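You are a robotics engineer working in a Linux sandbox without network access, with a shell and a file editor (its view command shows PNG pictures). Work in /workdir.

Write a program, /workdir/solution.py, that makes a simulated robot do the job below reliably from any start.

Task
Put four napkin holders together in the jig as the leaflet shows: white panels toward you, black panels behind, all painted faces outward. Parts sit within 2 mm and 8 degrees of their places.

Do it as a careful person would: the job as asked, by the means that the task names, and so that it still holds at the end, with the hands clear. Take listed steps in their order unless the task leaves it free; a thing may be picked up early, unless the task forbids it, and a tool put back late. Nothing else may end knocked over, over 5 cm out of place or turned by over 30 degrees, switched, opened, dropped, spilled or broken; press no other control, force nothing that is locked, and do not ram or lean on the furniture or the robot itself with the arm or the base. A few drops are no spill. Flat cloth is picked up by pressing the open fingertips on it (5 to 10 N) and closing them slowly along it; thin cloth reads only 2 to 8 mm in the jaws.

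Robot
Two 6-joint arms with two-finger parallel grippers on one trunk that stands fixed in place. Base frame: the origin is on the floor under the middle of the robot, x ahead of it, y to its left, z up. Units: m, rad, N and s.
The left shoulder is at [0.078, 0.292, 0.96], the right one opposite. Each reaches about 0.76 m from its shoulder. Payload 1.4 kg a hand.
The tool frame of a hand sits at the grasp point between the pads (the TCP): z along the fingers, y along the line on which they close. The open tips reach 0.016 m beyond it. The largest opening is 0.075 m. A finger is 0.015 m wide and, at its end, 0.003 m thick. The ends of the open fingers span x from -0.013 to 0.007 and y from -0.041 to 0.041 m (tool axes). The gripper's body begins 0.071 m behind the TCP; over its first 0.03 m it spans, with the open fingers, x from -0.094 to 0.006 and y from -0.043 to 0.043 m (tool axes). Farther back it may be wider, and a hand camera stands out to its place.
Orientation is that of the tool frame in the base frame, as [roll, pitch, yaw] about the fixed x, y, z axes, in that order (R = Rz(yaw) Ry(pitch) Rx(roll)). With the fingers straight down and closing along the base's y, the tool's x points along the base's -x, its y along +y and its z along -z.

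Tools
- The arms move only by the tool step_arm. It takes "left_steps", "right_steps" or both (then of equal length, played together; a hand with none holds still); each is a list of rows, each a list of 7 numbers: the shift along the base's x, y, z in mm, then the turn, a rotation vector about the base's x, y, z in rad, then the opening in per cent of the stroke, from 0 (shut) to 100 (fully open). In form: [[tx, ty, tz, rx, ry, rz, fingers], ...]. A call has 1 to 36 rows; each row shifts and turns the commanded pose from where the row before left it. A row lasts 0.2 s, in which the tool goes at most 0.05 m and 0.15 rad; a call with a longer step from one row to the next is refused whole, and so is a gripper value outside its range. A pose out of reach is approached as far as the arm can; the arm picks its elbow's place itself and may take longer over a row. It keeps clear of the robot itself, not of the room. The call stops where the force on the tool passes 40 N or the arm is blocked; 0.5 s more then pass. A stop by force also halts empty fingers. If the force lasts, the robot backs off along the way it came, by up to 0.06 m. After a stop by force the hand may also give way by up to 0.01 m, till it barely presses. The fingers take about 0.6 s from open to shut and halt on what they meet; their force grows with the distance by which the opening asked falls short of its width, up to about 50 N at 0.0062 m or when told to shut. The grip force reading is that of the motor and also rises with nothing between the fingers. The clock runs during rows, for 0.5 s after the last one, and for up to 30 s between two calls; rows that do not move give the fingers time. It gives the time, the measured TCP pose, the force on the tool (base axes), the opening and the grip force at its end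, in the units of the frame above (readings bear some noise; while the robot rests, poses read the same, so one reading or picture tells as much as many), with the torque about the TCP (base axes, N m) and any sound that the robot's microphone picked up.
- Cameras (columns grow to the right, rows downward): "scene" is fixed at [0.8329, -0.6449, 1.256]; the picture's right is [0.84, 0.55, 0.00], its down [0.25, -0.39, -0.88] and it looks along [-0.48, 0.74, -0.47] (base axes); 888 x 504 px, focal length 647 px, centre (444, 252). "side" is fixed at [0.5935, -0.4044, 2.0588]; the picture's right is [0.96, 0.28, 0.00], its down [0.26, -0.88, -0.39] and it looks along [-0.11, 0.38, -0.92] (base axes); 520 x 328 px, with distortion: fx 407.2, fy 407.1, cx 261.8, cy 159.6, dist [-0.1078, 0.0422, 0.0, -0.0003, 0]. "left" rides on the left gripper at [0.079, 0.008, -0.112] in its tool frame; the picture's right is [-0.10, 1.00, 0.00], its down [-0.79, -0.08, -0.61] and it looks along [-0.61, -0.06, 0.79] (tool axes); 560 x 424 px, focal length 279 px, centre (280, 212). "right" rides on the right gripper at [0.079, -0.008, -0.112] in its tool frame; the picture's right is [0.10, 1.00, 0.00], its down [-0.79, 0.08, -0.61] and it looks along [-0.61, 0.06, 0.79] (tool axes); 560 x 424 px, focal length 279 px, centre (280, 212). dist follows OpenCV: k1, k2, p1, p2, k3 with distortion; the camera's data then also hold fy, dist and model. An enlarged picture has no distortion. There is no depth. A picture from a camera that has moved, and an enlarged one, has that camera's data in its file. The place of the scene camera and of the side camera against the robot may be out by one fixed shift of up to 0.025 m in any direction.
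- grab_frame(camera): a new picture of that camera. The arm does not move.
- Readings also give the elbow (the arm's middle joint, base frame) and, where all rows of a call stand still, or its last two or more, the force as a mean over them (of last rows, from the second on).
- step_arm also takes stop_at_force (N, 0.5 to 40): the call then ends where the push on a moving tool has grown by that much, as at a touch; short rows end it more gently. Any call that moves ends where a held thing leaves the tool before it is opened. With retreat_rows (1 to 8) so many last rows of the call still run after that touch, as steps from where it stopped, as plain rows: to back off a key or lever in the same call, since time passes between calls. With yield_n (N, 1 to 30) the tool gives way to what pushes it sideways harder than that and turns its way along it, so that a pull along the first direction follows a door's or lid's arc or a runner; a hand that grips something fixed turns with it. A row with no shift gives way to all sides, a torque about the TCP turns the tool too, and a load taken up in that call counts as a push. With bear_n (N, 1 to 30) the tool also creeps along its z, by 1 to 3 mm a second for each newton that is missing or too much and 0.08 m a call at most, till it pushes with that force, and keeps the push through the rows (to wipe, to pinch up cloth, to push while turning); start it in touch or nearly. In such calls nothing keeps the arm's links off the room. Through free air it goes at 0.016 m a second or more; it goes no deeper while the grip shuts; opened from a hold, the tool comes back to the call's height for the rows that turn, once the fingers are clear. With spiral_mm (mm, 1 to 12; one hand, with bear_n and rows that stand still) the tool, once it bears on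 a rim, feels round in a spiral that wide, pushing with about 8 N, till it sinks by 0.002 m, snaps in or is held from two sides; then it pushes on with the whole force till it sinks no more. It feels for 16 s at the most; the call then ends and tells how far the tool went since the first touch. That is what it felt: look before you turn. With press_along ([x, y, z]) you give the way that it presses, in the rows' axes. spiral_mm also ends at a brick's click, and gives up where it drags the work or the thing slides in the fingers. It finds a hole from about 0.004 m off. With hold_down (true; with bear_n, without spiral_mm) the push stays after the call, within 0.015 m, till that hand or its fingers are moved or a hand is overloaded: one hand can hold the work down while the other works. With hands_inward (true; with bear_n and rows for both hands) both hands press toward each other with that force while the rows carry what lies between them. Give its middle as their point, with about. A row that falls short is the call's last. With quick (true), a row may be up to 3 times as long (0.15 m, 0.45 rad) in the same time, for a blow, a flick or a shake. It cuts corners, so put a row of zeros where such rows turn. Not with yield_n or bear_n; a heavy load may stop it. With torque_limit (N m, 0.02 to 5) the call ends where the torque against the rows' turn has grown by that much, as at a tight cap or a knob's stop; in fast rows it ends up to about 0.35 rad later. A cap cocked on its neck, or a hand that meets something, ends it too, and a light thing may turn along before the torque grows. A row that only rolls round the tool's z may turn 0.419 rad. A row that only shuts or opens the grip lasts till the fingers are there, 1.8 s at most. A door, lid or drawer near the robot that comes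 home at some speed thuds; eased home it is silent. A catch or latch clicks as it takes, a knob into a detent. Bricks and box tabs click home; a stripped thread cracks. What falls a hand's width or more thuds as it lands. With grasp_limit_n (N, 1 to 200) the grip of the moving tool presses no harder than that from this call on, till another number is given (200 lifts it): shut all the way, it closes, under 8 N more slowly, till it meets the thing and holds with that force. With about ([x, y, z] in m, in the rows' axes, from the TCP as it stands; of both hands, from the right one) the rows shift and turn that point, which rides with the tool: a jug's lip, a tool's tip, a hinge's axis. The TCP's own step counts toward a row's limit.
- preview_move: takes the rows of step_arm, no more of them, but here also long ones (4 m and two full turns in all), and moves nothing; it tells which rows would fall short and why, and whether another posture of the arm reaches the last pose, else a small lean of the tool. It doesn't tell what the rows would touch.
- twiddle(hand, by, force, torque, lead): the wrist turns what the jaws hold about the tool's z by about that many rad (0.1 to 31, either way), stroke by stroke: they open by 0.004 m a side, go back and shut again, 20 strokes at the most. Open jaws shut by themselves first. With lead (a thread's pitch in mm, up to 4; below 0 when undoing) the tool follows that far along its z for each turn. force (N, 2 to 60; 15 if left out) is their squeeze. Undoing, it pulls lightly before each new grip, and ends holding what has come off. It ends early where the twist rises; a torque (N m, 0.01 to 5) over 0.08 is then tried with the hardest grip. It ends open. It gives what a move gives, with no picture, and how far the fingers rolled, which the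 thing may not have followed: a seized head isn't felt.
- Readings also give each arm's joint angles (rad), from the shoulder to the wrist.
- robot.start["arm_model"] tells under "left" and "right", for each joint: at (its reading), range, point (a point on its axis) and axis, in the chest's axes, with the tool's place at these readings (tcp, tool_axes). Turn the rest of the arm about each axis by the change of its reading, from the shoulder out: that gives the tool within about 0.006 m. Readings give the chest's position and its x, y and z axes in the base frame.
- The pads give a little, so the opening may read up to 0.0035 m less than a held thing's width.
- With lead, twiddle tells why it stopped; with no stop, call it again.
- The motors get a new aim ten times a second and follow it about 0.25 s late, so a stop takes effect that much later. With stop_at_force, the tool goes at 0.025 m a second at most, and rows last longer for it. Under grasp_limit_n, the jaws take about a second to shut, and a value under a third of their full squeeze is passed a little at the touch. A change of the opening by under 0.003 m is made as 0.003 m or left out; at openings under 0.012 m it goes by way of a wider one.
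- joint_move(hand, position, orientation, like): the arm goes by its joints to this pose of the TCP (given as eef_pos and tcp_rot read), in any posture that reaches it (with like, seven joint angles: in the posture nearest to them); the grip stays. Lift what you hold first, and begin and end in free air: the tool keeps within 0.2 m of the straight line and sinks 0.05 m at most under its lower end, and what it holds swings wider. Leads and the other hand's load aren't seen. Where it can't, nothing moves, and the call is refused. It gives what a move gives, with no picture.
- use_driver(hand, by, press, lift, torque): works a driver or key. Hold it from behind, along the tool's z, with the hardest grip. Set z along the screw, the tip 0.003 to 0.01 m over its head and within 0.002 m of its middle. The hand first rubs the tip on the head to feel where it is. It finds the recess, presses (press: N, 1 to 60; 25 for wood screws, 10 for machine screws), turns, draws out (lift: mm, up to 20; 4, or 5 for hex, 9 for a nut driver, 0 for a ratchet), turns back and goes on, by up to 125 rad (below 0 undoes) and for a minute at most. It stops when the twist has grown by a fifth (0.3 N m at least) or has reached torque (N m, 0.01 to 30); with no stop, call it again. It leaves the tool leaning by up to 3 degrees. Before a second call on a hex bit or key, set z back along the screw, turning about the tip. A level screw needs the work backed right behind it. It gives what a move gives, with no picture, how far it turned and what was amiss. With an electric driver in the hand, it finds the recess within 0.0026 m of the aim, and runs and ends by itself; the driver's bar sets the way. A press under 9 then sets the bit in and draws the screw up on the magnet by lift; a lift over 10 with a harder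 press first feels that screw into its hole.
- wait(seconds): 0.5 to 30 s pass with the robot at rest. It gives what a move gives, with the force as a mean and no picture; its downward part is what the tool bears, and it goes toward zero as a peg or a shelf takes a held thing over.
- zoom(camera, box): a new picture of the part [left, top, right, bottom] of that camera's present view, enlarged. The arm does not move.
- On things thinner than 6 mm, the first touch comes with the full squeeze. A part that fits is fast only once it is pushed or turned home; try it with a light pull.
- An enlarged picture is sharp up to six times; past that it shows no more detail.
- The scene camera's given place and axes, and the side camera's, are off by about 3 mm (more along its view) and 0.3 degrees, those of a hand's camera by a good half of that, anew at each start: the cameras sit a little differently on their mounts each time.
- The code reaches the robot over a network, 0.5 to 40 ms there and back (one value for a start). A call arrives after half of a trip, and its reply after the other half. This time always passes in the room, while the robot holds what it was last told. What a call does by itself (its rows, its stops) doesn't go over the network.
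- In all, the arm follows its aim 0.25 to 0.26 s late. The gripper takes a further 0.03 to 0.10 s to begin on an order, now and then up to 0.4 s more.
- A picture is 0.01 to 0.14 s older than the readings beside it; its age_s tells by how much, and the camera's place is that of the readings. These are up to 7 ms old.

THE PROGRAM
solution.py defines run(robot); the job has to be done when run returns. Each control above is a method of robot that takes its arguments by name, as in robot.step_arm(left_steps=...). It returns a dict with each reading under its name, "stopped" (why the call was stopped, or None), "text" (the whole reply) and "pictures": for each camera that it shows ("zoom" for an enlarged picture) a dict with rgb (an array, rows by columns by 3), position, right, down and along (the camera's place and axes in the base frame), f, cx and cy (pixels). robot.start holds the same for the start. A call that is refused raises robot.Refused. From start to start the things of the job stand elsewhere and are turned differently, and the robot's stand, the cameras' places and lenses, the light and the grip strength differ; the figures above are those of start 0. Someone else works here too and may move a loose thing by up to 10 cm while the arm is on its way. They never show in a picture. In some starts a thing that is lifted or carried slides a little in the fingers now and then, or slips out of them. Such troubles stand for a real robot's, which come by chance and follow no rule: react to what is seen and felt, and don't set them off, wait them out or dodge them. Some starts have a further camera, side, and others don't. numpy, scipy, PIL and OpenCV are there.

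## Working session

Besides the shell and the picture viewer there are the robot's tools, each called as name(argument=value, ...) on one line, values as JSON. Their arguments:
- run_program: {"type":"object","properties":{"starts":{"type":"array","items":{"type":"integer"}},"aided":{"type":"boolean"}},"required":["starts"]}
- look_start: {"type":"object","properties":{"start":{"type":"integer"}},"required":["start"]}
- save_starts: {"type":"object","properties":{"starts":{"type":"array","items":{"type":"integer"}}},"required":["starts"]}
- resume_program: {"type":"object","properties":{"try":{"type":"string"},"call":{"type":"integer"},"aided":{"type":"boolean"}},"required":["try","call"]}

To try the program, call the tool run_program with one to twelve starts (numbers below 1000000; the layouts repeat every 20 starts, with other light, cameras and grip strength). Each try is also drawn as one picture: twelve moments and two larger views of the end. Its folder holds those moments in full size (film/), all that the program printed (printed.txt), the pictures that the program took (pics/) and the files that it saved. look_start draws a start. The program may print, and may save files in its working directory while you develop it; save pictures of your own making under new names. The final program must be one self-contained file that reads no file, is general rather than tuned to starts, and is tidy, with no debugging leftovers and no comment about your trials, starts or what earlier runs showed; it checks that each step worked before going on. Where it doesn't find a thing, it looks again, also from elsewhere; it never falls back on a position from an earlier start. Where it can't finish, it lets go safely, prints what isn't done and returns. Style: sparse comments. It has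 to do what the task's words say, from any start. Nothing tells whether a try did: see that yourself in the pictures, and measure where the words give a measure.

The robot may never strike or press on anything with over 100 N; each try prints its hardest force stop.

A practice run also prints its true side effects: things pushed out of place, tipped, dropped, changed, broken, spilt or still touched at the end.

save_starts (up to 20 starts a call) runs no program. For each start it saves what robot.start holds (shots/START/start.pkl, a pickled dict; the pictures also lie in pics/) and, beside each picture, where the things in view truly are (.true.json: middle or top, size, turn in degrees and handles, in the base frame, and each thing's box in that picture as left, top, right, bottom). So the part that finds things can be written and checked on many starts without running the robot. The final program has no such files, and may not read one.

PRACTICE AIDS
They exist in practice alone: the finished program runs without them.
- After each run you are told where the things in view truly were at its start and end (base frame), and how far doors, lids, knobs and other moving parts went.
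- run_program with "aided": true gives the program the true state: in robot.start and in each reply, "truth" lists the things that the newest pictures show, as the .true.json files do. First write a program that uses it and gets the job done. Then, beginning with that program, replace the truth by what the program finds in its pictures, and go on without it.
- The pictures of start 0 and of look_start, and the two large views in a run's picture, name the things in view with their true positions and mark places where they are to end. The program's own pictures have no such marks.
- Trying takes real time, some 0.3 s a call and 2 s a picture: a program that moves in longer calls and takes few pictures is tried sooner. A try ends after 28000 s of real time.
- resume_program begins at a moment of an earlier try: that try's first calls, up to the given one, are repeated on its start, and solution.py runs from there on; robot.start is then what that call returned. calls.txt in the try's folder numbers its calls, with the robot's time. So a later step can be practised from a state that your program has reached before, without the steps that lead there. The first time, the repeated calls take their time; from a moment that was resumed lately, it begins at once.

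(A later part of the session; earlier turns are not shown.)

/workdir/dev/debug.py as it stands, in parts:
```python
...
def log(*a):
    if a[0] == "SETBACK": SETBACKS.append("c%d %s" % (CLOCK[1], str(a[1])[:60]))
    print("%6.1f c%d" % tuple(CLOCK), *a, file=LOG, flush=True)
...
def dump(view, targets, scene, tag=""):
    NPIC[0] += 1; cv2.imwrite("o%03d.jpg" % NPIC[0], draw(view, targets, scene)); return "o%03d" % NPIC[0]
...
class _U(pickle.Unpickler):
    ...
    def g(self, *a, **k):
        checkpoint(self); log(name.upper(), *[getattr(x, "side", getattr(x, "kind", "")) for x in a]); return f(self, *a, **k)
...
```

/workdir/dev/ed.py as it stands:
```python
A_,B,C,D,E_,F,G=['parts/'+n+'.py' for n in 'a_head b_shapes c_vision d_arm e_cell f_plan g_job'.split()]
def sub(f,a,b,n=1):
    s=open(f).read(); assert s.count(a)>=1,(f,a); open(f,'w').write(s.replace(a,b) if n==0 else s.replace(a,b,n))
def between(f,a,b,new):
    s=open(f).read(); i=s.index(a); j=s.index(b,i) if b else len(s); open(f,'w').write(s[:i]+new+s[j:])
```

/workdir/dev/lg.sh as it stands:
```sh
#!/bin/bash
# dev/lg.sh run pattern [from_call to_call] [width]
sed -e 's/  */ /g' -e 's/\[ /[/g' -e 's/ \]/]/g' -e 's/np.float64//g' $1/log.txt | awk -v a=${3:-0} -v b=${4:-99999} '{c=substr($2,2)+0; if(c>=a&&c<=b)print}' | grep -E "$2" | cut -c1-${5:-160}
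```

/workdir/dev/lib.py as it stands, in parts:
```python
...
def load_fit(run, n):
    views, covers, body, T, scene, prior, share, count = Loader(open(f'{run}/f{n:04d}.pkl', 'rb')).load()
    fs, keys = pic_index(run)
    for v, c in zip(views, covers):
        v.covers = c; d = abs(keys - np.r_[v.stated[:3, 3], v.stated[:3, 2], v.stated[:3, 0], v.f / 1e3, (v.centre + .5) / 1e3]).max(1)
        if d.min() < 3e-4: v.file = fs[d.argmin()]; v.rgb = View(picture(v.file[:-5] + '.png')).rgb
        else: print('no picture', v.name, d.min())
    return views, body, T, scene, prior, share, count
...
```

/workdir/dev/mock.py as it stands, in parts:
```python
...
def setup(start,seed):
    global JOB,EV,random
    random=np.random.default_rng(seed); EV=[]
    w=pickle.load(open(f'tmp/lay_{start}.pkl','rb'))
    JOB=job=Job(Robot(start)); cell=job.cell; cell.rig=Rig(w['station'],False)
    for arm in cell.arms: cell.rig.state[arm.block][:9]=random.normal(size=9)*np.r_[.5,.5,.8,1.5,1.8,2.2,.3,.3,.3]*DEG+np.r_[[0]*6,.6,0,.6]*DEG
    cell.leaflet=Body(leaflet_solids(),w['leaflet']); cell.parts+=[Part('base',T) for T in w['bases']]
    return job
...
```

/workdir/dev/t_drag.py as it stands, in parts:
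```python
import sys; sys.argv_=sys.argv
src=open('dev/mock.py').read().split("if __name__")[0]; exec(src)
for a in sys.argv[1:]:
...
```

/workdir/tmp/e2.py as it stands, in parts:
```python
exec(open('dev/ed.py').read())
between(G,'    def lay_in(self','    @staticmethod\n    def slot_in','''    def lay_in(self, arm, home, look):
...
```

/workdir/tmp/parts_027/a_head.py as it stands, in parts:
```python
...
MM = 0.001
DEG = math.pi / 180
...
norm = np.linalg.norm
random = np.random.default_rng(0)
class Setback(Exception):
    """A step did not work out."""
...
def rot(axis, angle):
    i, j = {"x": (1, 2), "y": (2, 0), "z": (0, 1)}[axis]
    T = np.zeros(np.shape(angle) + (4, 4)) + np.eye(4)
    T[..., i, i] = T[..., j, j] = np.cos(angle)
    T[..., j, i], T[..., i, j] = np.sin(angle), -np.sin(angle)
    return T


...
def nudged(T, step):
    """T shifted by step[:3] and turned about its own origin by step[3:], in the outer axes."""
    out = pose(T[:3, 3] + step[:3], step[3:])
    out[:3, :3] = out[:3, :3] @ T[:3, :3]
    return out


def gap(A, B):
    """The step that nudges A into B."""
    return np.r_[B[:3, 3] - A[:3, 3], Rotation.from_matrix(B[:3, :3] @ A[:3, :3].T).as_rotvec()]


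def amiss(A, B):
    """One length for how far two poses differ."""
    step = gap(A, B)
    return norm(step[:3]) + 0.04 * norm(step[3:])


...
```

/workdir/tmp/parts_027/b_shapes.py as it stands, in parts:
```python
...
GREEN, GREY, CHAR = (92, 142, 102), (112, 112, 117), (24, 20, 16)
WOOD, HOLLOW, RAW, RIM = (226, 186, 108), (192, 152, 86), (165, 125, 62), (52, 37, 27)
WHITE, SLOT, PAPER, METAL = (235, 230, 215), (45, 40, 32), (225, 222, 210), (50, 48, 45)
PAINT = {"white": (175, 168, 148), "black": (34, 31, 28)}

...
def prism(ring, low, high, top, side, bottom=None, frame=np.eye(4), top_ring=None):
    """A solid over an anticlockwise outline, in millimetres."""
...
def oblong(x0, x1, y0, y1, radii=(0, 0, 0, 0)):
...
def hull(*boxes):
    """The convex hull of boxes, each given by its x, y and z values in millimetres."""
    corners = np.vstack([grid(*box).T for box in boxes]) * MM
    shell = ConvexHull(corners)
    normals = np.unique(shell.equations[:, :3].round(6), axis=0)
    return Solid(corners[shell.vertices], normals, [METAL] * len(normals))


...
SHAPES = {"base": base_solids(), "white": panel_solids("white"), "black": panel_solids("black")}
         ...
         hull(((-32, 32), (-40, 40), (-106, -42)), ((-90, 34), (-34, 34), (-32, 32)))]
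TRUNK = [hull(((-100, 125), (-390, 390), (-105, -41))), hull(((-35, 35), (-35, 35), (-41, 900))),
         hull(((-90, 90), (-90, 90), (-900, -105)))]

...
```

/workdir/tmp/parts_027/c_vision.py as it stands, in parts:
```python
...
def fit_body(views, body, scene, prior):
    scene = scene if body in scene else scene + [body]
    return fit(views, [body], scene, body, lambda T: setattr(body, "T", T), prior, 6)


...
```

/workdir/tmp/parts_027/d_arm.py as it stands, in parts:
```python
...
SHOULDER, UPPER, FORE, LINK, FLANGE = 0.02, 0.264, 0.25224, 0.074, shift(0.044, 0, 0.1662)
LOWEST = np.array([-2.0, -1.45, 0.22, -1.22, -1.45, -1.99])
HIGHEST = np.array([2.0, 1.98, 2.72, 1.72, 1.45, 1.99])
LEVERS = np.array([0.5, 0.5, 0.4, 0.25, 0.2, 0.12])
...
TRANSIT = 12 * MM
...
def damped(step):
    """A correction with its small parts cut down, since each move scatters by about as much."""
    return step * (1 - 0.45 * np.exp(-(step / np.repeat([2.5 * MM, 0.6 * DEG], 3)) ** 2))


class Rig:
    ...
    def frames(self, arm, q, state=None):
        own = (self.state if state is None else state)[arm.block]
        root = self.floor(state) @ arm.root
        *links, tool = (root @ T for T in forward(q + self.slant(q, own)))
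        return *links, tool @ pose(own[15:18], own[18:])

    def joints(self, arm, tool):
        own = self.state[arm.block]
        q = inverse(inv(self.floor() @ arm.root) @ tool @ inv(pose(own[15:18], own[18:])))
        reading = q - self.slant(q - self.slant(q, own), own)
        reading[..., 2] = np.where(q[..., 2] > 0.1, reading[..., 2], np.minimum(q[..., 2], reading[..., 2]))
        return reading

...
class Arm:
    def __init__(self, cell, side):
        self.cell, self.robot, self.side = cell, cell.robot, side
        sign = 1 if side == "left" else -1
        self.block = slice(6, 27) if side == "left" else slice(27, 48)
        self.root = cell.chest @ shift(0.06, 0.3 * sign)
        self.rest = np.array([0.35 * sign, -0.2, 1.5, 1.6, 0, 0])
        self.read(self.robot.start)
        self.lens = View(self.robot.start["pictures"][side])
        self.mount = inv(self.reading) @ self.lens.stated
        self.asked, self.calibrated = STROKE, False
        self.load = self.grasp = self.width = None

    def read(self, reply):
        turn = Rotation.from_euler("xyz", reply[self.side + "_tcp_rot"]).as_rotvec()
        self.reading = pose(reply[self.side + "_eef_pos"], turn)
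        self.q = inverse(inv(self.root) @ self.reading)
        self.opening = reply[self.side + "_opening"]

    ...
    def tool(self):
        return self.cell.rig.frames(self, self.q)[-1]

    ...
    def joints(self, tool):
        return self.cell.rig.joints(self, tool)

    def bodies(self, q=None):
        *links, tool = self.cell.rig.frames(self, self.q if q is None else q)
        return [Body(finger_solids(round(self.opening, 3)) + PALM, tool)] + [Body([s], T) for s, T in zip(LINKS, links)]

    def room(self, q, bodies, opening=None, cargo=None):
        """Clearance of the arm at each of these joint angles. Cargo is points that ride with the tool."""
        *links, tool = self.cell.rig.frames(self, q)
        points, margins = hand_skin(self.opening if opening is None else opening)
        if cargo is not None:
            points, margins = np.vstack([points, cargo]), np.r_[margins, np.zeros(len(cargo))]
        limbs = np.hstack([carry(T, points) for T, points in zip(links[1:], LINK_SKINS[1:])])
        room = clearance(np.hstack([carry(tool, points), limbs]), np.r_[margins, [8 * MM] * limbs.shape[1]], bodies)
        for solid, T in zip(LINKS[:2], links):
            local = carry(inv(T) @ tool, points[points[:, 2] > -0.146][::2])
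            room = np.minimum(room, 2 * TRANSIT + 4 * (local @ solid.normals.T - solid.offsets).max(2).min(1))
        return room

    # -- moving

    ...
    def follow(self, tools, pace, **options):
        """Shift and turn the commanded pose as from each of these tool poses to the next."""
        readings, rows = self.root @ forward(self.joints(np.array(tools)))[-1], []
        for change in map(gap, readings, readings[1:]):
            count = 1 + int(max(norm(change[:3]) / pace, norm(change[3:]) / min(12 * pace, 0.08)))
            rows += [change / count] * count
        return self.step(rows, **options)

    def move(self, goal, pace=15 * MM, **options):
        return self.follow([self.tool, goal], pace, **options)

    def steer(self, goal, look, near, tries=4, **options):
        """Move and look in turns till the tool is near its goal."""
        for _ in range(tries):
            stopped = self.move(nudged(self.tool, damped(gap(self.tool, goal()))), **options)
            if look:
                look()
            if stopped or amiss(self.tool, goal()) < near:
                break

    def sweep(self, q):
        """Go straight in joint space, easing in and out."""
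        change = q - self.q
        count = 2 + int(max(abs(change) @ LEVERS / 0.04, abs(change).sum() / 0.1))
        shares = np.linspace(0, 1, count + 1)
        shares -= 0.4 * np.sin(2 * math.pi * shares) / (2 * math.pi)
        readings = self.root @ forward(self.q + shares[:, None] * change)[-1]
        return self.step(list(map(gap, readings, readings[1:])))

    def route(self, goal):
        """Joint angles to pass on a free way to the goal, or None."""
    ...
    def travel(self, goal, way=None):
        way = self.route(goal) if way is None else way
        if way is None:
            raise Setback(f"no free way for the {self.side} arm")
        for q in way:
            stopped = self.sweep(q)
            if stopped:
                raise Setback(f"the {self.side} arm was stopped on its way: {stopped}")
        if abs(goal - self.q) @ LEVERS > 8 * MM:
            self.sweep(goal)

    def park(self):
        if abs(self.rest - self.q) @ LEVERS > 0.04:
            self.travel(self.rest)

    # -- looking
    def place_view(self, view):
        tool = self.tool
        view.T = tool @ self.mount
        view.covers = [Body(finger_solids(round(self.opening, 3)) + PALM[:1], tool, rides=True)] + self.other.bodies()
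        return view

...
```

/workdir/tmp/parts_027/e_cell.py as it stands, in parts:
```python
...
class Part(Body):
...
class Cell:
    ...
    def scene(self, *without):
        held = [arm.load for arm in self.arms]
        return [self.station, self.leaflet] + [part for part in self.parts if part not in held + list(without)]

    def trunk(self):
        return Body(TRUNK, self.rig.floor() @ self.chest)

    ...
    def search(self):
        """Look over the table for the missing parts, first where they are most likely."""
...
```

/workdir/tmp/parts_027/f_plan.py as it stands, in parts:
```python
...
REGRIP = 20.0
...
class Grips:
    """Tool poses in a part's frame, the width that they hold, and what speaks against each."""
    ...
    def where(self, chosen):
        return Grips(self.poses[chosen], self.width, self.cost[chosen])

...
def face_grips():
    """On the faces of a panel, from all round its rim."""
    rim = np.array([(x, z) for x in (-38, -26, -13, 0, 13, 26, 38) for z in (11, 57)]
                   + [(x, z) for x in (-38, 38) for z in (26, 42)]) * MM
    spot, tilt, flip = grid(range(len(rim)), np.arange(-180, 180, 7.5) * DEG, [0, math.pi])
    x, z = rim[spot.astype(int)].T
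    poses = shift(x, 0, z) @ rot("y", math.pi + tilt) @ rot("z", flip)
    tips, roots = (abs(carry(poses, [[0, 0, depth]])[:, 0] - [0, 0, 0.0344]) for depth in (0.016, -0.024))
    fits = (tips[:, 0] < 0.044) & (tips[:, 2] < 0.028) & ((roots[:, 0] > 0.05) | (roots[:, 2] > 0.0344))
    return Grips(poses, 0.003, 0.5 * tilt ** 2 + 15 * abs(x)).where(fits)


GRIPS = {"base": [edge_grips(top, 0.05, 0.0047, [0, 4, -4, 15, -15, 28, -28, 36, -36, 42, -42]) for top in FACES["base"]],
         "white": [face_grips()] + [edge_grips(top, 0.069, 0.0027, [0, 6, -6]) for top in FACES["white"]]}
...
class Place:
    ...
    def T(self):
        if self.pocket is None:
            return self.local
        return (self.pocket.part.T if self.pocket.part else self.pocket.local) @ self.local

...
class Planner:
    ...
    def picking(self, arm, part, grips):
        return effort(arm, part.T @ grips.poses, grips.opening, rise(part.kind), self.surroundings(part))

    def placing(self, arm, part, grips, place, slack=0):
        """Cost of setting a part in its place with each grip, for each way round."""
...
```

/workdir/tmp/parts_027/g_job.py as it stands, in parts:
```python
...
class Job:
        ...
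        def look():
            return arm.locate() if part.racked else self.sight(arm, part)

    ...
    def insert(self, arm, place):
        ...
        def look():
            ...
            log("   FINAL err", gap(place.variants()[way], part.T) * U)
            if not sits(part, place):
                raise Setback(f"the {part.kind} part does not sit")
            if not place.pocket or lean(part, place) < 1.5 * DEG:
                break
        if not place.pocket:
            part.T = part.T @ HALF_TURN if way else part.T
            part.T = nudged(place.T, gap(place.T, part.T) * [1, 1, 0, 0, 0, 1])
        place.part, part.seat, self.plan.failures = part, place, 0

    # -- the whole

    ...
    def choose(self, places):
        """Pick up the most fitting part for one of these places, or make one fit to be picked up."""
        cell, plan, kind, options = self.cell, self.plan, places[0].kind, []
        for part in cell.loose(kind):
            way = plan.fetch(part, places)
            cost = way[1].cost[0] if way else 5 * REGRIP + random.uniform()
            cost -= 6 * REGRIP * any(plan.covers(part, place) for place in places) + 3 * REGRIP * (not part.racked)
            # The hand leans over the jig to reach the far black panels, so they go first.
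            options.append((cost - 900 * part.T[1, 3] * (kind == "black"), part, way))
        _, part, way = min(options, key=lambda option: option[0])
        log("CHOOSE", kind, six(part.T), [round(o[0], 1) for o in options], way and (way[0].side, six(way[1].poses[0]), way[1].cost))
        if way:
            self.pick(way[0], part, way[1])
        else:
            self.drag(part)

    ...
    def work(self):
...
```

```bash
cd /workdir && cat > /tmp/e.py <<'EOF'
exec(open('dev/ed.py').read())
sub(D,"LOWEST = np.array([-2.0, -1.45, 0.22, -1.22, -1.45, -1.99])","# The elbow stays bent: stretched out, the arm reads its joints' friction as large forces.\nLOWEST = np.array([-2.0, -1.45, 0.43, -1.22, -1.45, -1.99])")
sub(B,"""TRUNK = [hull(((-100, 125), (-390, 390), (-105, -41))), hull(((-35, 35), (-35, 35), (-41, 900))),
         hull(((-90, 90), (-90, 90), (-900, -105)))]""",
"""TRUNK = [hull(((-100, 153), (-390, 390), (-125, -41))), hull(((-35, 35), (-35, 35), (-41, 900))),
         hull(((-90, 90), (-90, 90), (-900, -125))), *(hull(((-5, 125), (y - 65, y + 65), (-41, 45))) for y in (-300, 300))]""")
sub(F,"""                   + [(x, z) for x in (-38, 38) for z in (26, 42)]) * MM""","""                   + [(x, z) for x in (-38, 38) for z in (26, 42)]
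                   + [(x, z) for x in (-49, -45, 45, 49) for z in (52, 58)]) * MM""")
sub(F,"""    return Grips(poses, 0.003, 0.5 * tilt ** 2 + 15 * abs(x)).where(fits)""","""    return Grips(poses, 0.003, 0.5 * tilt ** 2 + 15 * abs(x) + 150 * np.maximum(abs(x) - 0.04, 0)).where(fits)""")
sub(D,"        self.load = self.grasp = self.width = None\n","        self.load = self.grasp = self.width = None\n        self.barred = []\n")
sub(D,"""            room = np.minimum(room, 2 * TRANSIT + 4 * (local @ solid.normals.T - solid.offsets).max(2).min(1))
""","""            room = np.minimum(room, 2 * TRANSIT + 4 * (local @ solid.normals.T - solid.offsets).max(2).min(1))
        for posture in self.barred:
            room = np.minimum(room, abs(q - posture) @ LEVERS - 0.04)
""")
between(D,"    def steer(","    def sweep(",'''    def balk(self, aim):
        """The arm did not get there: take the command back, and shun that posture for now."""
        self.barred.append(self.joints(aim))
        self.follow([aim, self.tool], 15 * MM)
        raise Setback(f"the {self.side} arm is held back")

    def steer(self, goal, look, near, tries=4, **options):
        """Move and look in turns till the tool is near its goal."""
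        for _ in range(tries):
            start = self.tool
            aim = nudged(start, damped(gap(start, goal())))
            stopped = self.move(aim, **options)
            if not stopped and amiss(self.tool, aim) > max(12 * MM, 0.6 * amiss(start, aim)):
                self.balk(aim)
            if look:
                look()
            if stopped or amiss(self.tool, goal()) < near:
                break

''')
between(D,"        for q in way:\n            stopped = self.sweep(q)","    def park(",'''        for q in way:
            stopped = self.sweep(q)
            if stopped:
                raise Setback(f"the {self.side} arm was stopped on its way: {stopped}")
            aim = self.cell.rig.frames(self, q)[-1]
            if amiss(self.tool, aim) > 0.045:
                self.balk(aim)
        if abs(goal - self.q) @ LEVERS > 8 * MM:
            self.sweep(goal)

''')
sub(D,"""PALM[:1], tool, rides=True)] + self.other.bodies()
""","""PALM[:1], tool, rides=True),
                       self.cell.trunk(), *self.other.bodies()]
""")
sub(G,"""            cost = way[1].cost[0] if way else 5 * REGRIP + random.uniform()
""","""            if part.racked and not way:
                continue
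            cost = way[1].cost[0] if way else 5 * REGRIP + random.uniform()
""")
sub(G,"""        _, part, way = min(options""","""        if not options:
            raise Setback(f"the {kind} panels are out of reach")
        _, part, way = min(options""")
sub(G,"""        place.part, part.seat, self.plan.failures = part, place, 0
""","""        place.part, part.seat, self.plan.failures = part, place, 0
        arm.barred, helper.barred = [], []
""")
EOF
python3 /tmp/e.py; cat > dev/t_short.py <<'EOF'
import re,glob,numpy as np
w=[]
for f in glob.glob('runs/02[37]_start*/log.txt'):
    for l in open(f):
        m=re.search(r'c(\d+)\s+([lr]) (\d+) cmd \[(.*?)\] got \[(.*?)\]',l)
        if m:
            c=np.array(m[4].split(),float); g=np.array(m[5].split(),float)
            w.append((np.linalg.norm((c-g)[:3]),np.linalg.norm(c[:3]),int(m[3]),f[5:17],m[1],c[:3],g[:3]))
w.sort(key=lambda x:-x[0])
for x in w[:45]:
    if '105' not in x[3]: print('%.0f %.0f'%x[:2],*x[2:])
print('short moves')
for x in w:
    if x[0]>8 and x[0]>.5*x[1] and x[2]<8 and '105' not in x[3]: print('%.0f %.0f'%x[:2],*x[2:])
EOF
python3 dev/t_short.py | head -70
```

```text
499 510 51 023_start115 1032 [481.4 169.3  12.8] [ 8.  13.1 -3.6]
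498 498 49 023_start115 1034 [473.1 156.   16.4] [-0.  0.  0.]
320 325 50 027_start102 618 [-324.2  -11.4  -11.8] [ -4.9  -3.9 -35.4]
145 130 31 027_start102 260 [-70.9  42.5 100.6] [-16.1  -3.2 -25.8]
114 108 42 027_start102 227 [-19.2   2.1 106.6] [-6.9 -2.7 -6.9]
112 97 37 027_start102 185 [ -4.6 -16.1  95.9] [-13.3  -7.1 -15.7]
50 503 50 023_start115 945 [-480.3 -145.5  -38.9] [-443.1 -111.5  -38.7]
50 50 7 023_start115 946 [-28.9 -39.7   8.4] [ 0.1  0.  -0.1]
48 48 7 023_start115 661 [-20.1 -43.4   7.8] [-0.6 -0.4  0.4]
short moves
50 50 7 023_start115 946 [-28.9 -39.7   8.4] [ 0.1  0.  -0.1]
48 48 7 023_start115 661 [-20.1 -43.4   7.8] [-0.6 -0.4  0.4]
33 33 6 023_start115 1009 [ -5.8 -31.9   4.8] [0.2 0.1 0.1]
31 55 6 023_start112 368 [ -9.1  -6.7 -53.9] [ -5.7  -2.5 -23.1]
29 31 4 023_start115 584 [ -2.1 -30.2   4. ] [-0.  -1.1 -0. ]
27 28 4 023_start115 628 [  8.8 -25.7   4.6] [ 0.  -0.4 -0.1]
25 25 4 023_start115 814 [ -8.4 -23.1   1.7] [-0.  0.  0.]
17 32 4 023_start112 370 [ -4.7  -4.7 -31.3] [ -5.5   0.5 -15.6]
12 13 2 023_start115 989 [ -4.4 -11.9  -0.1] [ 0.1 -0.9  0.3]
12 16 2 023_start112 372 [ -0.4  -5.2 -15. ] [-0.6 -0.1 -4.4]
12 12 2 023_start115 505 [-4.4 -9.3 -5.4] [-0.1 -0.1  0.1]
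11 11 2 023_start115 680 [  2.1 -10.2   1.8] [0.1 0.1 0. ]
10 0 3 027_start102 247 [0. 0. 0.] [-5.9 -3.3 -8. ]
9 16 4 023_start112 96 [-0.  -0.  16.2] [ 3.3 -0.2  7.7]
9 16 4 023_start112 74 [-0.  -0.  16.2] [-1.5  0.2  7.3]
9 16 4 023_start112 1040 [ 0.   0.  16.2] [ 1.  -0.9  7.6]
9 16 4 023_start112 126 [-0.  -0.  16.3] [2.6 0.5 8.2]
8 16 4 027_start104 275 [ 0.1  0.  16.1] [-0.3 -0.4  7.7]
8 16 4 023_start112 110 [-0.  -0.  16.3] [2.7 1.8 8.8]
```

```bash
cd /workdir && for c in 505 584 628 661 680 814 946 1009; do dev/lg.sh runs/023_start115 "cmd|HOLD|HAND|PICK|INSERT|SETBACK" $((c-3)) $((c+2)) 170 | cut -d' ' -f2-; echo; done | head -70; dev/lg.sh runs/023_start112 "cmd|HOLD|HAND|PICK|INSERT|SETBACK" 360 375 170 | cut -d' ' -f2-
```

```text
c502 r 55 cmd [-183.5 -425.8 149.9 25.5 56.8 -123.2] got [-172. -429.6 151.2 37.1 50.2 -120.8] F [1. 1. 2.] open 12.2 
c503 r 2 cmd [-0.2 -2.1 -0.7 0.4 0.4 -0.8] got [-0.3 -3.2 -1.3 0.1 0.6 -1.] F [2. 2. 2.] open 12.2 
c504 l 18 cmd [-40.7 -98. -198.5 -64.4 29.8 -6.9] got [-33.7 -85.7 -188.2 -60.8 26.8 -6.9] F [0. -0. 1.] open 27.0 
c505 l 2 cmd [-4.4 -9.3 -5.4 -3.6 1.7 -0.1] got [-0.1 -0.1 0.1 -0. -0. -0.] F [-1. -0. 1.] open 27.0 
c507 l 17 cmd [35.5 88. 194.2 60.9 -28. 6.6] got [34. 84.3 188.3 60.3 -26.2 6.2] F [1. -0. -2.] open 27.0 

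c581 l 2 cmd [-2. -0.9 -0.5 -0.1 0.1 0.] got [-3. -2.4 -0.9 -0.1 0. 0.1] F [2. 3. 1.] open 27.0 
c583 l 32 cmd [-269.9 -250.1 -25.2 -43.6 -31.2 5.2] got [-261.7 -220. -26.4 -40.4 -27.9 -1.3] F [-1. 2. -2.] open 27.0 
c584 l 4 cmd [-2.1 -30.2 4. -2.1 -6. 1.8] got [-0. -1.1 -0. -0.2 -0.1 0.1] F [0. 1. -1.] open 27.0 

c626 l 23 cmd [-403.3 171.7 -6.6 -10.9 26.6 58.2] got [-401.3 161.4 -4.3 -11.2 27.3 57.4] F [2. 2. 0.] open 27.0 
c627 l 33 cmd [-301.7 -350. -46.3 -46.6 4.8 111.7] got [-302.8 -324.4 -47.1 -47.2 9.5 101.6] F [-1. 1. -1.] open 27.0 
c628 l 4 cmd [8.8 -25.7 4.6 -3.2 -1.2 7.6] got [0. -0.4 -0.1 -0. 0. 0.4] F [-1. 0. -0.] open 27.0 

c660 l 55 cmd [-489.5 -193.2 -23.6 -22.3 11. -48.9] got [-461.8 -155.4 -23.7 -13.3 8.2 -47.5] F [1. 1. 1.] open 27.0 
c661 l 7 cmd [-20.1 -43.4 7.8 -4.5 -4.5 -5.1] got [-0.6 -0.4 0.4 -0. -0. 0.] F [0. 3. 0.] open 27.0 

c677 l 15 cmd [-148.5 154. 162. 22.5 -2.2 -4.] got [-147. 154.3 159.3 21.3 -2.4 -4.7] F [3. 4. 2.] open 27.0 
c679 l 49 cmd [-514.1 -335.2 -193.8 -67.2 3.4 -0.7] got [-507. -330.1 -184.1 -59.3 3.2 -23.7] F [-0. 1. 1.] open 27.4 
c680 l 2 cmd [2.1 -10.2 1.8 -1.3 -1.9 -0.2] got [0.1 0.1 0. -0. 0. -0.] F [1. 1. 1.] open 27.4 
c682 l 17 cmd [-0.6 144.1 30.3 17.2 23.3 39.3] got [-0.4 138.3 28. 14. 23.7 39.3] F [2. -2. -0.] open 27.0 

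c812 l 24 cmd [-307.8 68.5 7.7 -7.1 19.2 9.8] got [-306.3 62.7 11.3 -7.5 18.9 9.1] F [1. 1. 0.] open 27.0 
c813 l 35 cmd [-290.9 -209.2 -49.7 -25.9 -2. -34.2] got [-275.7 -187.8 -46.3 -20.8 -2.6 -33.6] F [0. 2. 1.] open 27.0 
c814 l 4 cmd [-8.4 -23.1 1.7 -2.7 -2.4 -2.4] got [-0. 0. 0. -0.1 -0.1 0.] F [0. 3. -0.] open 27.0 
c816 l 24 cmd [160.8 49.8 179.1 37. -8.7 -50.3] got [154.5 48.5 175.2 37.9 -8.4 -48.8] F [-0. -0. -1.] open 27.0 

c945 l 50 cmd [-480.3 -145.5 -38.9 -35.8 12.8 -56.6] got [-443.1 -111.5 -38.7 -23.5 10.6 -56.6] F [1. 3. -1.] open 27.0 
c946 l 7 cmd [-28.9 -39.7 8.4 -5.6 -6. -5.9] got [0.1 0. -0.1 0. 0. -0.] F [0. 1. -0.] open 27.0 

c1008 l 70 cmd [-627.4 -177.5 -203.4 -35.4 -1.2 -50.3] got [-614.1 -153.6 -196.6 -7.6 -5.7 -62.6] F [1. -1. 1.] open 27.0 
c1009 l 6 cmd [-5.8 -31.9 4.8 -1.6 -10.1 -1.7] got [0.2 0.1 0.1 -0. 0. -0.] F [0. -1. -0.] open 27.0 

573.4 c360 r 47 cmd [-4.8 311.5 -45.7 57.5 -1.4 117.] got [-2.6 313. -48.9 47.4 -18.5 120.4] F [2. 2. 1.] open 25.8 
574.4 c361 r 2 cmd [-1.2 0.6 -0.2 0.1 0.5 -0.3] got [-1.5 0.7 -2.1 0.1 0.7 -0.6] F [2. 2. 0.] open 25.8 
576.9 c364 r 8 cmd [45.3 22. -45.8 8.8 -3.9 3.1] got [43.2 21.6 -44.5 8.6 -3.8 3.4] F [1. 1. 1.] open 25.8 
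578.8 c365 r 19 cmd [-17.9 -32.7 -55.5 2.4 30.9 -6.1] got [-13.9 -11.9 -20.4 -0.2 8.2 0.5] F [-2. -1. -0.] open 25.8 
580.1 c366 r 16 cmd [-4.7 -21. -35.5 2.8 22.7 -6.6] got [-4.3 -1.1 -7.3 0.3 2.8 -0.4] F [-2. -0. -0.] open 25.8 
581.5 c368 r 6 cmd [-9.1 -6.7 -53.9 5.3 25.3 -6.2] got [-5.7 -2.5 -23.1 2.1 10.3 -3.] F [-3. -1. 1.] open 25.8 
582.8 c370 r 4 cmd [-4.7 -4.7 -31.3 3.3 14.9 -3.5] got [-5.5 0.5 -15.6 1.6 7.3 -2.3] F [-2. -1. 0.] open 25.8 
583.7 c372 r 2 cmd [-0.4 -5.2 -15. 1.7 7.4 -1.2] got [-0.6 -0.1 -4.4 0.3 1.9 -0.9] F [2. 1. -1.] open 25.8 
584.7 c374 r 2 cmd [-0.1 -4.9 -10.8 1.4 5.4 -0.5] got [-2.4 -1.2 -5.7 0.2 2.6 -0.4] F [-1. -1. 1.] open 25.8 
```

```bash
cd /workdir && cat > /tmp/e.py <<'EOF'
exec(open('dev/ed.py').read())
between(D,"    def balk(","    def steer(",'''    def balk(self, q):
        """The arm does not get on towards these joint angles: back off, and shun that way for now."""
        ahead = (q - self.q) / (abs(q - self.q) @ LEVERS)
        self.barred.append(self.q + 0.04 * ahead)
        self.sweep(self.q - 0.02 * ahead)
        raise Setback(f"the {self.side} arm is held back")

''')
sub(D,"self.balk(aim)\n            if look","self.balk(self.joints(aim))\n            if look")
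sub(D,"""            aim = self.cell.rig.frames(self, q)[-1]
            if amiss(self.tool, aim) > 0.045:
                self.balk(aim)
""","""            if amiss(self.tool, self.cell.rig.frames(self, q)[-1]) > 0.045:
                self.balk(q)
""")
sub('dev/mock.py',"random.normal(size=9)*np.r_[.5,.5,.8,1.5,1.8,2.2,.3,.3,.3]*DEG+np.r_[[0]*6,.6,0,.6]*DEG","random.normal(size=9)*np.r_[.8,.6,.6,2.8,1.6,2.2,.3,.3,.3]*DEG+np.r_[[0]*6,.2,.5,.6]*DEG\n    if seed>=20: cell.rig.state[:2]=random.normal(size=2)*.007")
EOF
python3 /tmp/e.py; export OMP_NUM_THREADS=1; (timeout 570 python3 dev/mock.py 0 1 2 3 4 5 6 7 8 9 > /tmp/m1.txt 2>&1 &  timeout 570 python3 dev/mock.py 10 11 12 13 14 15 16 17 18 19 > /tmp/m2.txt 2>&1; wait); cat /tmp/m1.txt /tmp/m2.txt
```

```text
0 ok 20s sim 997 pL iL|pL iL|pL iL|pR lR pL iL|pL hL hR iL|pL hL hR iL|pL iL|pL iL|pL hL hR iL|pR hR iL|pL iL|pL hL hR iL|
1 ok 22s sim 812 pR iR|pR iR|pR iR|d pL lL pR iR|pR iR|pR hR hL iR|pR iR|pR iR|pR iR|pR iR|pR iR|pR iR|
2 ok 32s sim 1073 pL iL|pR iR|pL iL|d d pR lR pL iL|pL hL hR iL|pL hL hR iL|pL iL|pL iL|pR hR iL|pL hL hR iL|pL iL|pL hL hR iL|
3 ok 28s sim 986 pR iR|pL iL|pR iR|pL iL|pL hL hR iL|pL hL hR iL|pL iL|pL iL|pR hR iL|pL hL hR iL|pL iL|pL hL hR iL|
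4 ok 30s sim 989 pL iL|pL iL|pL iL|pR lR pL iL|pL hL hR iL|pL hL hR iL|pL iL|pL iL|pR hR iL|pL hL hR iL|pL iL|pL hL hR iL|
5 ok 36s sim 1003 pL iL|pL iL|pR iR|pL lL pL iL|pL hL hR iL|pL hL hR !no free way for the left arm hR iL|pL iL|pL iL|pL hL hR iL|pR hR iL|pL iL|pL hL hR iL|
6 ok 26s sim 1029 pL iL|pR iR|pL iL|pR lR pL iL|pL hL hR iL|pL hL hR iL|pL iL|pL iL|pR hR iL|pL hL hR iL|pL iL|pL hL hR iL|
7 ok 29s sim 829 pR iR|pL lL pR iR|pR lR pR iR|d pL lL pR iR|pR iR|pR iR|pR iR|pR iR|pR iR|pR iR|pR iR|pR iR|
8 ok 51s sim 983 pL iL|pL iL|pL iL|d pR lR pL iL|pL hL hR iL|pL hL hR iL|pL iL|pL iL|pL hL hR iL|pR hR iL|pL iL|pR iR|
9 ok 47s sim 1049 pL iL|d pR iR|pL iL|pR lR pL iL|pL hL hR iL|pL hL hR iL|pL iL|pL iL|pR hR iL|pL hL hR iL|pL iL|pL hL hR iL|
10 ok 23s sim 995 pL iL|pL iL|pR iR|pR lR pL iL|pL hL hR iL|pL hL hR iL|pL iL|pL iL|pR hR iL|pL hL hR iL|pL iL|pL hL hR iL|
11 ok 36s sim 1075 pR iR|pL iL|d pL iL|d pR lR pL iL|pL hL hR iL|pL hL hR iL|pL iL|pL iL|pR hR iL|pL hL hR iL|pL iL|pL hL hR iL|
12 ok 34s sim 1043 pL iL|pL iL|pR iR|d pR lR pL iL|pL hL hR iL|pL hL hR iL|pL iL|pL iL|pR hR iL|pL hL hR iL|pL iL|pL hL hR iL|
13 ok 21s sim 1019 pL iL|pL iL|pL iL|pR lR pL iL|pL hL hR iL|pL hL hR iL|pL iL|pL iL|pL hL hR iL|pL hL hR iL|pL iL|pL hL hR iL|
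14 ok 24s sim 1041 pL iL|pL iL|pL iL|d pR lR pL iL|pL hL hR iL|pL hL hR iL|pL iL|pL iL|pL hL hR iL|pR hR iL|pL iL|pL hL hR iL|
15 ok 33s sim 1034 pL iL|pL iL|pR iR|d pR lR pL iL|pL hL hR iL|pL hL hR iL|pL iL|pL iL|pR hR iL|pL hL hR iL|pL iL|pL hL hR iL|
16 ok 28s sim 981 pL iL|pL iL|pL iL|pL iL|pL hL hR iL|pL hL hR iL|pL iL|pL iL|pL hL hR !no free way for the left arm hR !no free way for the left arm hR !no free way for the left arm hR !no free way for the left arm hR iL|pR hR iL|pL iL|pL hL hR iL|
17 ok 33s sim 1124 pL iL|pL iL|pR lR pL iL|pR lR pL iL|pL hL hR !no free way for the left arm hR !no free way for the left arm hR iL|pL hL hR iL|pL iL|pL iL|pL hL hR iL|pL hL hR iL|pL iL|pL hL hR iL|
18 ok 23s sim 711 pR iR|pR iR|pR iR|d pL lL pR iR|pR iR|pR iR|pR iR|pR iR|pR iR|pR iR|pR iR|pR iR|
19 ok 36s sim 1094 pL iL|pR iR|pL iL|d d d pR lR pL iL|pL hL hR iL|pL hL hR iL|pL iL|pL iL|pR hR iL|pL hL hR iL|pL iL|pL hL hR iL|
```

```bash
cd /workdir && for d in runs/027_start103 runs/027_start108 runs/023_start100 runs/023_start109; do grep -oE "(PICK|HAND_OVER|INSERT|DRAG|LAY_DOWN) ?(left|right)?" $d/log.txt | sed -e 's/PICK /p/;s/HAND_OVER /h/;s/INSERT /i/;s/DRAG ?*/d/;s/LAY_DOWN /l/;s/left/L/;s/right/R/' | tr '\n' ' '; echo; done; cat > /tmp/t.py <<'EOF'
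__name__='x'
exec(open('dev/mock.py').read())
for lay in (0,2,5,13):
    job=setup(lay,lay); cell=job.cell; plan=job.plan
    cell.parts=[p for p in cell.parts if p.kind=='white' and p.T[1,3]<-.06]
    part=cell.parts[0]
    for pl in job.places[:-2]:
        p=Part(pl.kind,pl.T); p.seat=pl; pl.part=p; cell.parts.append(p)
    g=GRIPS['white'][0]; arm=cell.arms[0]
    pk=np.isfinite(plan.picking(arm,part,g))
    tilt=np.degrees(np.arctan2(-g.poses[:,0,2],-g.poses[:,2,2])).round(); flip=g.poses[:,1,1]<0
    def rng(m): return {f:(sorted(set(tilt[m&(flip==f)]))) for f in(False,True)}
    print(lay,'pick',rng(pk&(abs(g.poses[:,0,3])<.031)))
    for pl in job.places[-2:]: print('  place',pl.name,rng(np.isfinite(plan.placing(arm,part,g,pl)[0])))
EOF
python3 /tmp/t.py | sed 's/np.float64//g;s/\.0)//g;s/(//g'
```

```text
pR iR pL iL pL iL pR lR pL iL pL hL hR iL pL hL hR iL pL iL pL iL pR hR hL iR pL hL hR iL pL iL pL iL 
pL iL pL iL pL iL d d d d pR lR pL pL iL pL hL hR iL pL hL hR iL pL iL pL iL pL hL hR iL pR hR iL pL iL pL hL hR iL 
pL iL pL iL pL iL pR lR pL iL pL hL hL hL hL hR iL pL hL hR iL pL iL pL iL pL hL hR iL pR hR hR hR iL pL iL pL iL 
pL iL d pR iR pL pL iL pR pR lR pL iL pL hL hL hL hL hR iL pL hL hR hR hR hR hR lR pR hR iL pL iL pL iL pR hR iL iL iL pL hL hR iL pL iL pL iL 
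0 pick {False: [-15, -7, -0, 7, 15, 22, 30, 38], True: []}
  place front left {False: [-53, -45, -38, -30, -23, -15, -7, -0, 7, 15], True: []}
  place front right {False: [-53, -45, -38, -30, -23, -15, -7], True: []}
2 pick {False: [-15, -7, -0, 7, 15, 22], True: []}
  place front left {False: [-53, -45, -38, -30, -23, -15, -7, -0], True: []}
  place front right {False: [-53, -45, -38, -30, -23], True: []}
5 pick {False: [7, 15, 22, 30, 38], True: []}
  place front left {False: [-53, -45, -38, -30, -23, -15, -7, -0, 7, 15], True: []}
  place front right {False: [-53, -45, -38, -30, -23, -15, -7], True: []}
13 pick {False: [7, 15, 22, 30, 38], True: []}
  place front left {False: [-53, -45, -38, -30, -23, -15, -7, -0, 7, 15], True: []}
  place front right {False: [-53, -45, -38, -30, -23, -15, -7, -0], True: []}
```

```bash
cd /workdir && cat > /tmp/e.py <<'EOF'
exec(open('dev/ed.py').read())
sub(G,"""            # The hand leans over the jig to reach the far black panels, so they go first.
            options.append((cost - 900 * part.T[1, 3] * (kind == "black"), part, way))""",
"""            # Far black panels go first, while the hand can lean over the jig; near white ones while places are many.
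            options.append((cost + {"base": 0, "black": -900, "white": 100}[kind] * part.T[1, 3], part, way))""")
EOF
python3 /tmp/e.py; cat > /tmp/t.py <<'EOF'
__name__='x'
exec(open('dev/mock.py').read())
_travel=Arm.travel
def travel(self,goal,way=None):
    try: _travel(self,goal,way)
    except Setback:
        st=traceback.extract_stack(); cell=self.cell; Q=np.array([self.q,goal])
        print([f.name+':'+f.line[:40] for f in st[-3:-1]],self.side,Q[0],Q[1],'rooms scene',self.room(Q,cell.scene())*1e3,'trunk',self.room(Q,[cell.trunk()])*1e3,'other',self.room(Q,self.other.bodies())*1e3,'self',self.room(Q,[])*1e3,self.other.q,(self.other.tool[:3,3]*1e3).round()); raise
Arm.travel=travel
for a in sys.argv[1:]:
    job=setup(int(a)%20,int(a)); job.work(); print(a,' '.join(EV))
EOF
export OMP_NUM_THREADS=1; python3 /tmp/t.py 16 5 > /tmp/m1.txt & python3 /tmp/t.py 17 13 ; wait; cat /tmp/m1.txt
```

```text
['hand_over:', 'park:'] left [-0.33  0.36  2.33 -0.79  0.87  1.4 ] [ 0.35 -0.2   1.5   1.6   0.    0.  ] rooms scene [20. 20.] trunk [20. 20.] other [20. 20.] self [20. 20.] [ 0.36  0.81  1.84 -0.84 -1.08 -1.3 ] [161. -62. 147.]
['hand_over:', 'park:'] left [-0.33  0.36  2.33 -0.79  0.87  1.4 ] [ 0.35 -0.2   1.5   1.6   0.    0.  ] rooms scene [20. 20.] trunk [20. 20.] other [20. 20.] self [20. 20.] [ 0.36  0.81  1.84 -0.84 -1.08 -1.3 ] [161. -62. 147.]
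17 pL iL pL iL pR lR pL iL pR lR pL iL pL hL hR !no free way for the left arm hR !no free way for the left arm hR iL pL hL hR iL pL iL pL iL pL hL hR iL pL hL hR iL pL iL pL iL
13 pL iL pL iL pL iL pR lR pL iL pL hL hR iL pL hL hR iL pL iL pL iL pL hL hR iL pL hL hR iL pL iL pL iL
16 pL iL pL iL pL iL pL iL pL hL hR iL pL hL hR iL pL iL pL iL pL hL hR iL pR hR iL pL iL pL iL
['hand_over:', 'park:'] left [-0.25  0.04  2.4  -0.96  1.06  0.34] [ 0.35 -0.2   1.5   1.6   0.    0.  ] rooms scene [20. 20.] trunk [20. 20.] other [20. 20.] self [20. 20.] [ 0.25  0.42  1.66  0.62 -1.17  1.65] [  55. -102.  248.]
5 pL iL pL iL pR iR pL lL pL iL pL hL hR iL pL hL hR !no free way for the left arm hR iL pL iL pL iL pL hL hR iL pR hR iL pL iL pL iL
```

```bash
cd /workdir && cat > /tmp/e.py <<'EOF'
exec(open('dev/ed.py').read())
sub(D,"""            self.travel(self.rest)
""","""            way = self.route(self.rest)
            if way is None:
                self.other.travel(self.other.rest)
            self.travel(self.rest, way)
""")
EOF
python3 /tmp/e.py; cat > dev/t_black.py <<'EOF'
exec(open('dev/lib.py').read())
import re
rows=[]
for run in sorted(glob.glob('runs/027_start*')):
    for l in open(run+'/log.txt'):
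        m=re.search(r"fit (black|white) \[(.*?)\] ([\d.]+) (\d+) .* (o\d+)(?: o\d+)?$",l)
        if m: rows.append((run,m[1],int(re.findall(r' o(\d+)',l)[0]),float(m[3]),int(m[4]),m[2].count(',')+1))
pickle.dump(rows,open('tmp/fits.pkl','wb'))
for k in('white','black'):
  for n in (1,2):
    s=np.array([r[3] for r in rows if r[1]==k and r[5]==n]); print(k,n,len(s),np.percentile(s,[0,2,10,25,50,75,100]))
b=[r for r in rows if r[1]=='black']; b.sort(key=lambda r:r[3])
print([(r[0][-3:],r[2],r[3],r[4]) for r in b[:24]])
ims=[]
for r in b[:40:5]+b[100:300:50]:
    ims.append(cv2.resize(cv2.imread(f'{r[0]}/o{r[2]:03d}.jpg'),None,fx=.75,fy=.75))
cv2.imwrite('v/m.png',np.vstack([np.hstack(ims[k:k+4]) for k in range(0,len(ims)//4*4,4)]))
EOF
python3 dev/t_black.py
```

```text
white 1 14 [0.81 0.83 0.88 0.92 0.99 1.   1.  ]
white 2 91 [0.   0.45 0.65 0.75 0.85 0.9  0.96]
black 1 38 [0.5  0.51 0.6  0.71 0.79 0.82 0.96]
black 2 150 [0.52 0.55 0.6  0.67 0.77 0.88 1.  ]
[('102', 288, 0.5, 89), ('103', 314, 0.51, 110), ('102', 319, 0.52, 172), ('108', 317, 0.53, 154), ('108', 435, 0.53, 132), ('102', 313, 0.55, 188), ('103', 428, 0.55, 53), ('103', 524, 0.55, 140), ('103', 542, 0.55, 139), ('108', 441, 0.55, 132), ('108', 270, 0.56, 146), ('102', 420, 0.57, 43), ('103', 536, 0.57, 142), ('103', 530, 0.58, 146), ('106', 261, 0.58, 170), ('108', 311, 0.58, 169), ('102', 527, 0.59, 123), ('106', 255, 0.59, 193), ('102', 301, 0.6, 191), ('102', 307, 0.6, 197), ('104', 207, 0.61, 178), ('102', 245, 0.62, 135), ('103', 291, 0.62, 185), ('108', 323, 0.62, 163)]
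```

View /workdir/v/m.png

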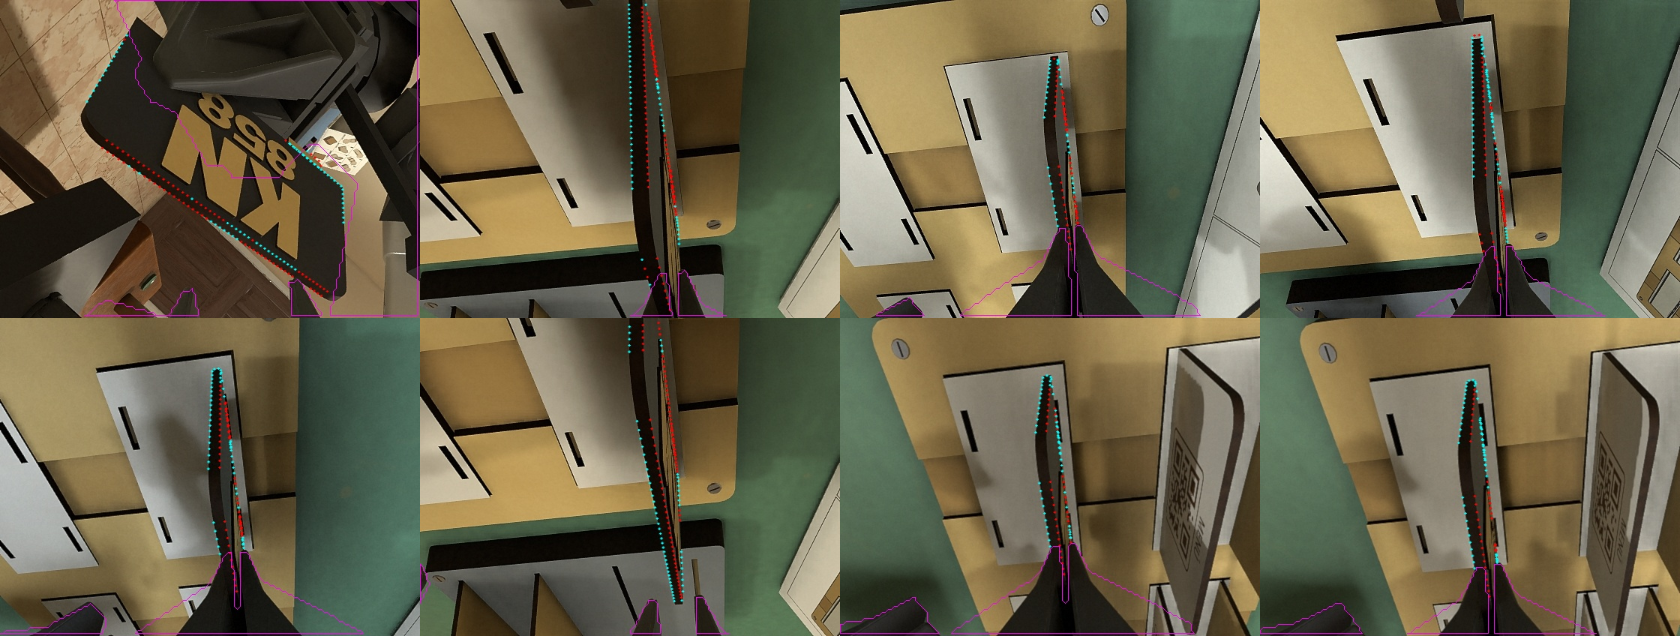

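```bash
cd /workdir && cat > dev/t_black2.py <<'EOF'
exec(open('dev/lib.py').read())
rows=[r for r in pickle.load(open('tmp/fits.pkl','rb')) if r[1]=='black'][int(sys.argv[1])::4]
def shape(paint,rim):
    up=rot("x",90*DEG)
    return [prism(oblong(-50,50,0,68.9,(8,8,0,0)),-1.45,1.45,paint,rim,RAW,up)]+SHAPES['black'][1:]
V={'old':shape((34,31,28),RIM),'same':shape((38,32,27),(38,32,27)),'light':shape((52,50,46),(36,27,20))}
out={k:[] for k in V}
for r in rows:
    views,body,T,scene,prior,sh,c=load_fit(r[0],r[2]); T1=body.T
    off=nudged(T,np.r_[random.normal(size=3)*.012,random.normal(size=3)*.15])
    for k,s in V.items():
        body.solids=s; body.T=T; a=fit_body(views,body,scene,prior); d=gap(T1,body.T)*U
        body.T=off; b=fit_body(views,body,scene,prior); wrong=amiss(body.T,T1)>.005
        out[k].append((a.share,a.count,norm(d[:3]),norm(d[3:]),b.share if wrong and b.count>20 else 0))
for k,o in out.items():
    o=np.array(o); print(k,'share',np.percentile(o[:,0],[0,5,25,50]),'count',np.percentile(o[:,1],[0,5,50]),'dpos',np.percentile(o[:,2],[50,90,100]),'drot',np.percentile(o[:,3],[50,90,100]),'false',np.sort(o[:,4])[-5:])
EOF
export OMP_NUM_THREADS=1; python3 dev/t_black2.py 0 > /tmp/m1.txt & python3 dev/t_black2.py 2; wait; cat /tmp/m1.txt
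```

```text
old share [0.5  0.56 0.71 0.78] count [ 78.   90.1 175. ] dpos [0.03 0.18 0.34] drot [0.03 0.09 0.29] false [0.3  0.31 0.32 0.4  0.68]
same share [0.59 0.64 0.76 0.82] count [ 71.   93.3 176. ] dpos [0.02 0.24 0.78] drot [0.03 0.11 0.48] false [0.32 0.33 0.34 0.52 0.68]
light share [0.6  0.67 0.76 0.82] count [ 71.   95.5 202. ] dpos [0.05 0.26 0.7 ] drot [0.05 0.22 0.56] false [0.32 0.33 0.36 0.41 0.75]
old share [0.55 0.57 0.66 0.78] count [ 56.   81.5 170. ] dpos [0.04 0.14 0.32] drot [0.02 0.11 0.26] false [0.31 0.34 0.37 0.45 0.61]
same share [0.62 0.65 0.75 0.82] count [ 40.   73.5 169. ] dpos [0.03 0.2  0.51] drot [0.03 0.12 0.27] false [0.32 0.32 0.33 0.44 0.72]
light share [0.64 0.68 0.75 0.83] count [ 65.   73.5 177. ] dpos [0.04 0.2  0.36] drot [0.04 0.12 0.21] false [0.33 0.34 0.34 0.45 0.61]
```

```bash
cd /workdir && cat > /tmp/e.py <<'EOF'
exec(open('dev/ed.py').read())
sub(B,"(165, 125, 62), (52, 37, 27)","(165, 125, 62), (40, 30, 22)")
sub(B,'"black": (34, 31, 28)}','"black": (54, 52, 48)}')
EOF
python3 /tmp/e.py; grep -h "STOP" runs/*/log.txt | sed -e 's/^.*STOP//' -e 's/[0-9.]\+/N/g' | cut -c1-110 | sort | uniq -c | sort -rn | head; grep -l -E "STOP.*(left the|leaves|slip)" runs/*/log.txt; ls runs | tr '\n' ' '
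```

```text
      7  stopped in row N (right hand): the force on the tool passed its limit at N N (the readings are from after the
      1  stopped in row N (right hand): the held thing left the tool; the commanded pose is now the measured one
runs/022_start31/log.txt
002_start1 003_start7 004_start7 005_start7 006_start12 006_start27 006_start6 007_start27 007_start6 008_start1 008_start19 008_start8 009_start1 009_start19 009_start8 010_start18 011_start18 012_start18 013_start18 014_start18 015_start14 015_start18 016_start14 017_start14 018_start14 019_start14 020_start14 021_start14 022_start22 022_start29 022_start31 022_start39 023_start100 023_start101 023_start107 023_start109 023_start112 023_start115 024_start112 025_start112 026_start112 027_start102 027_start103 027_start104 027_start105 027_start106 027_start108 028_start105 029_start102 030_start102 
```

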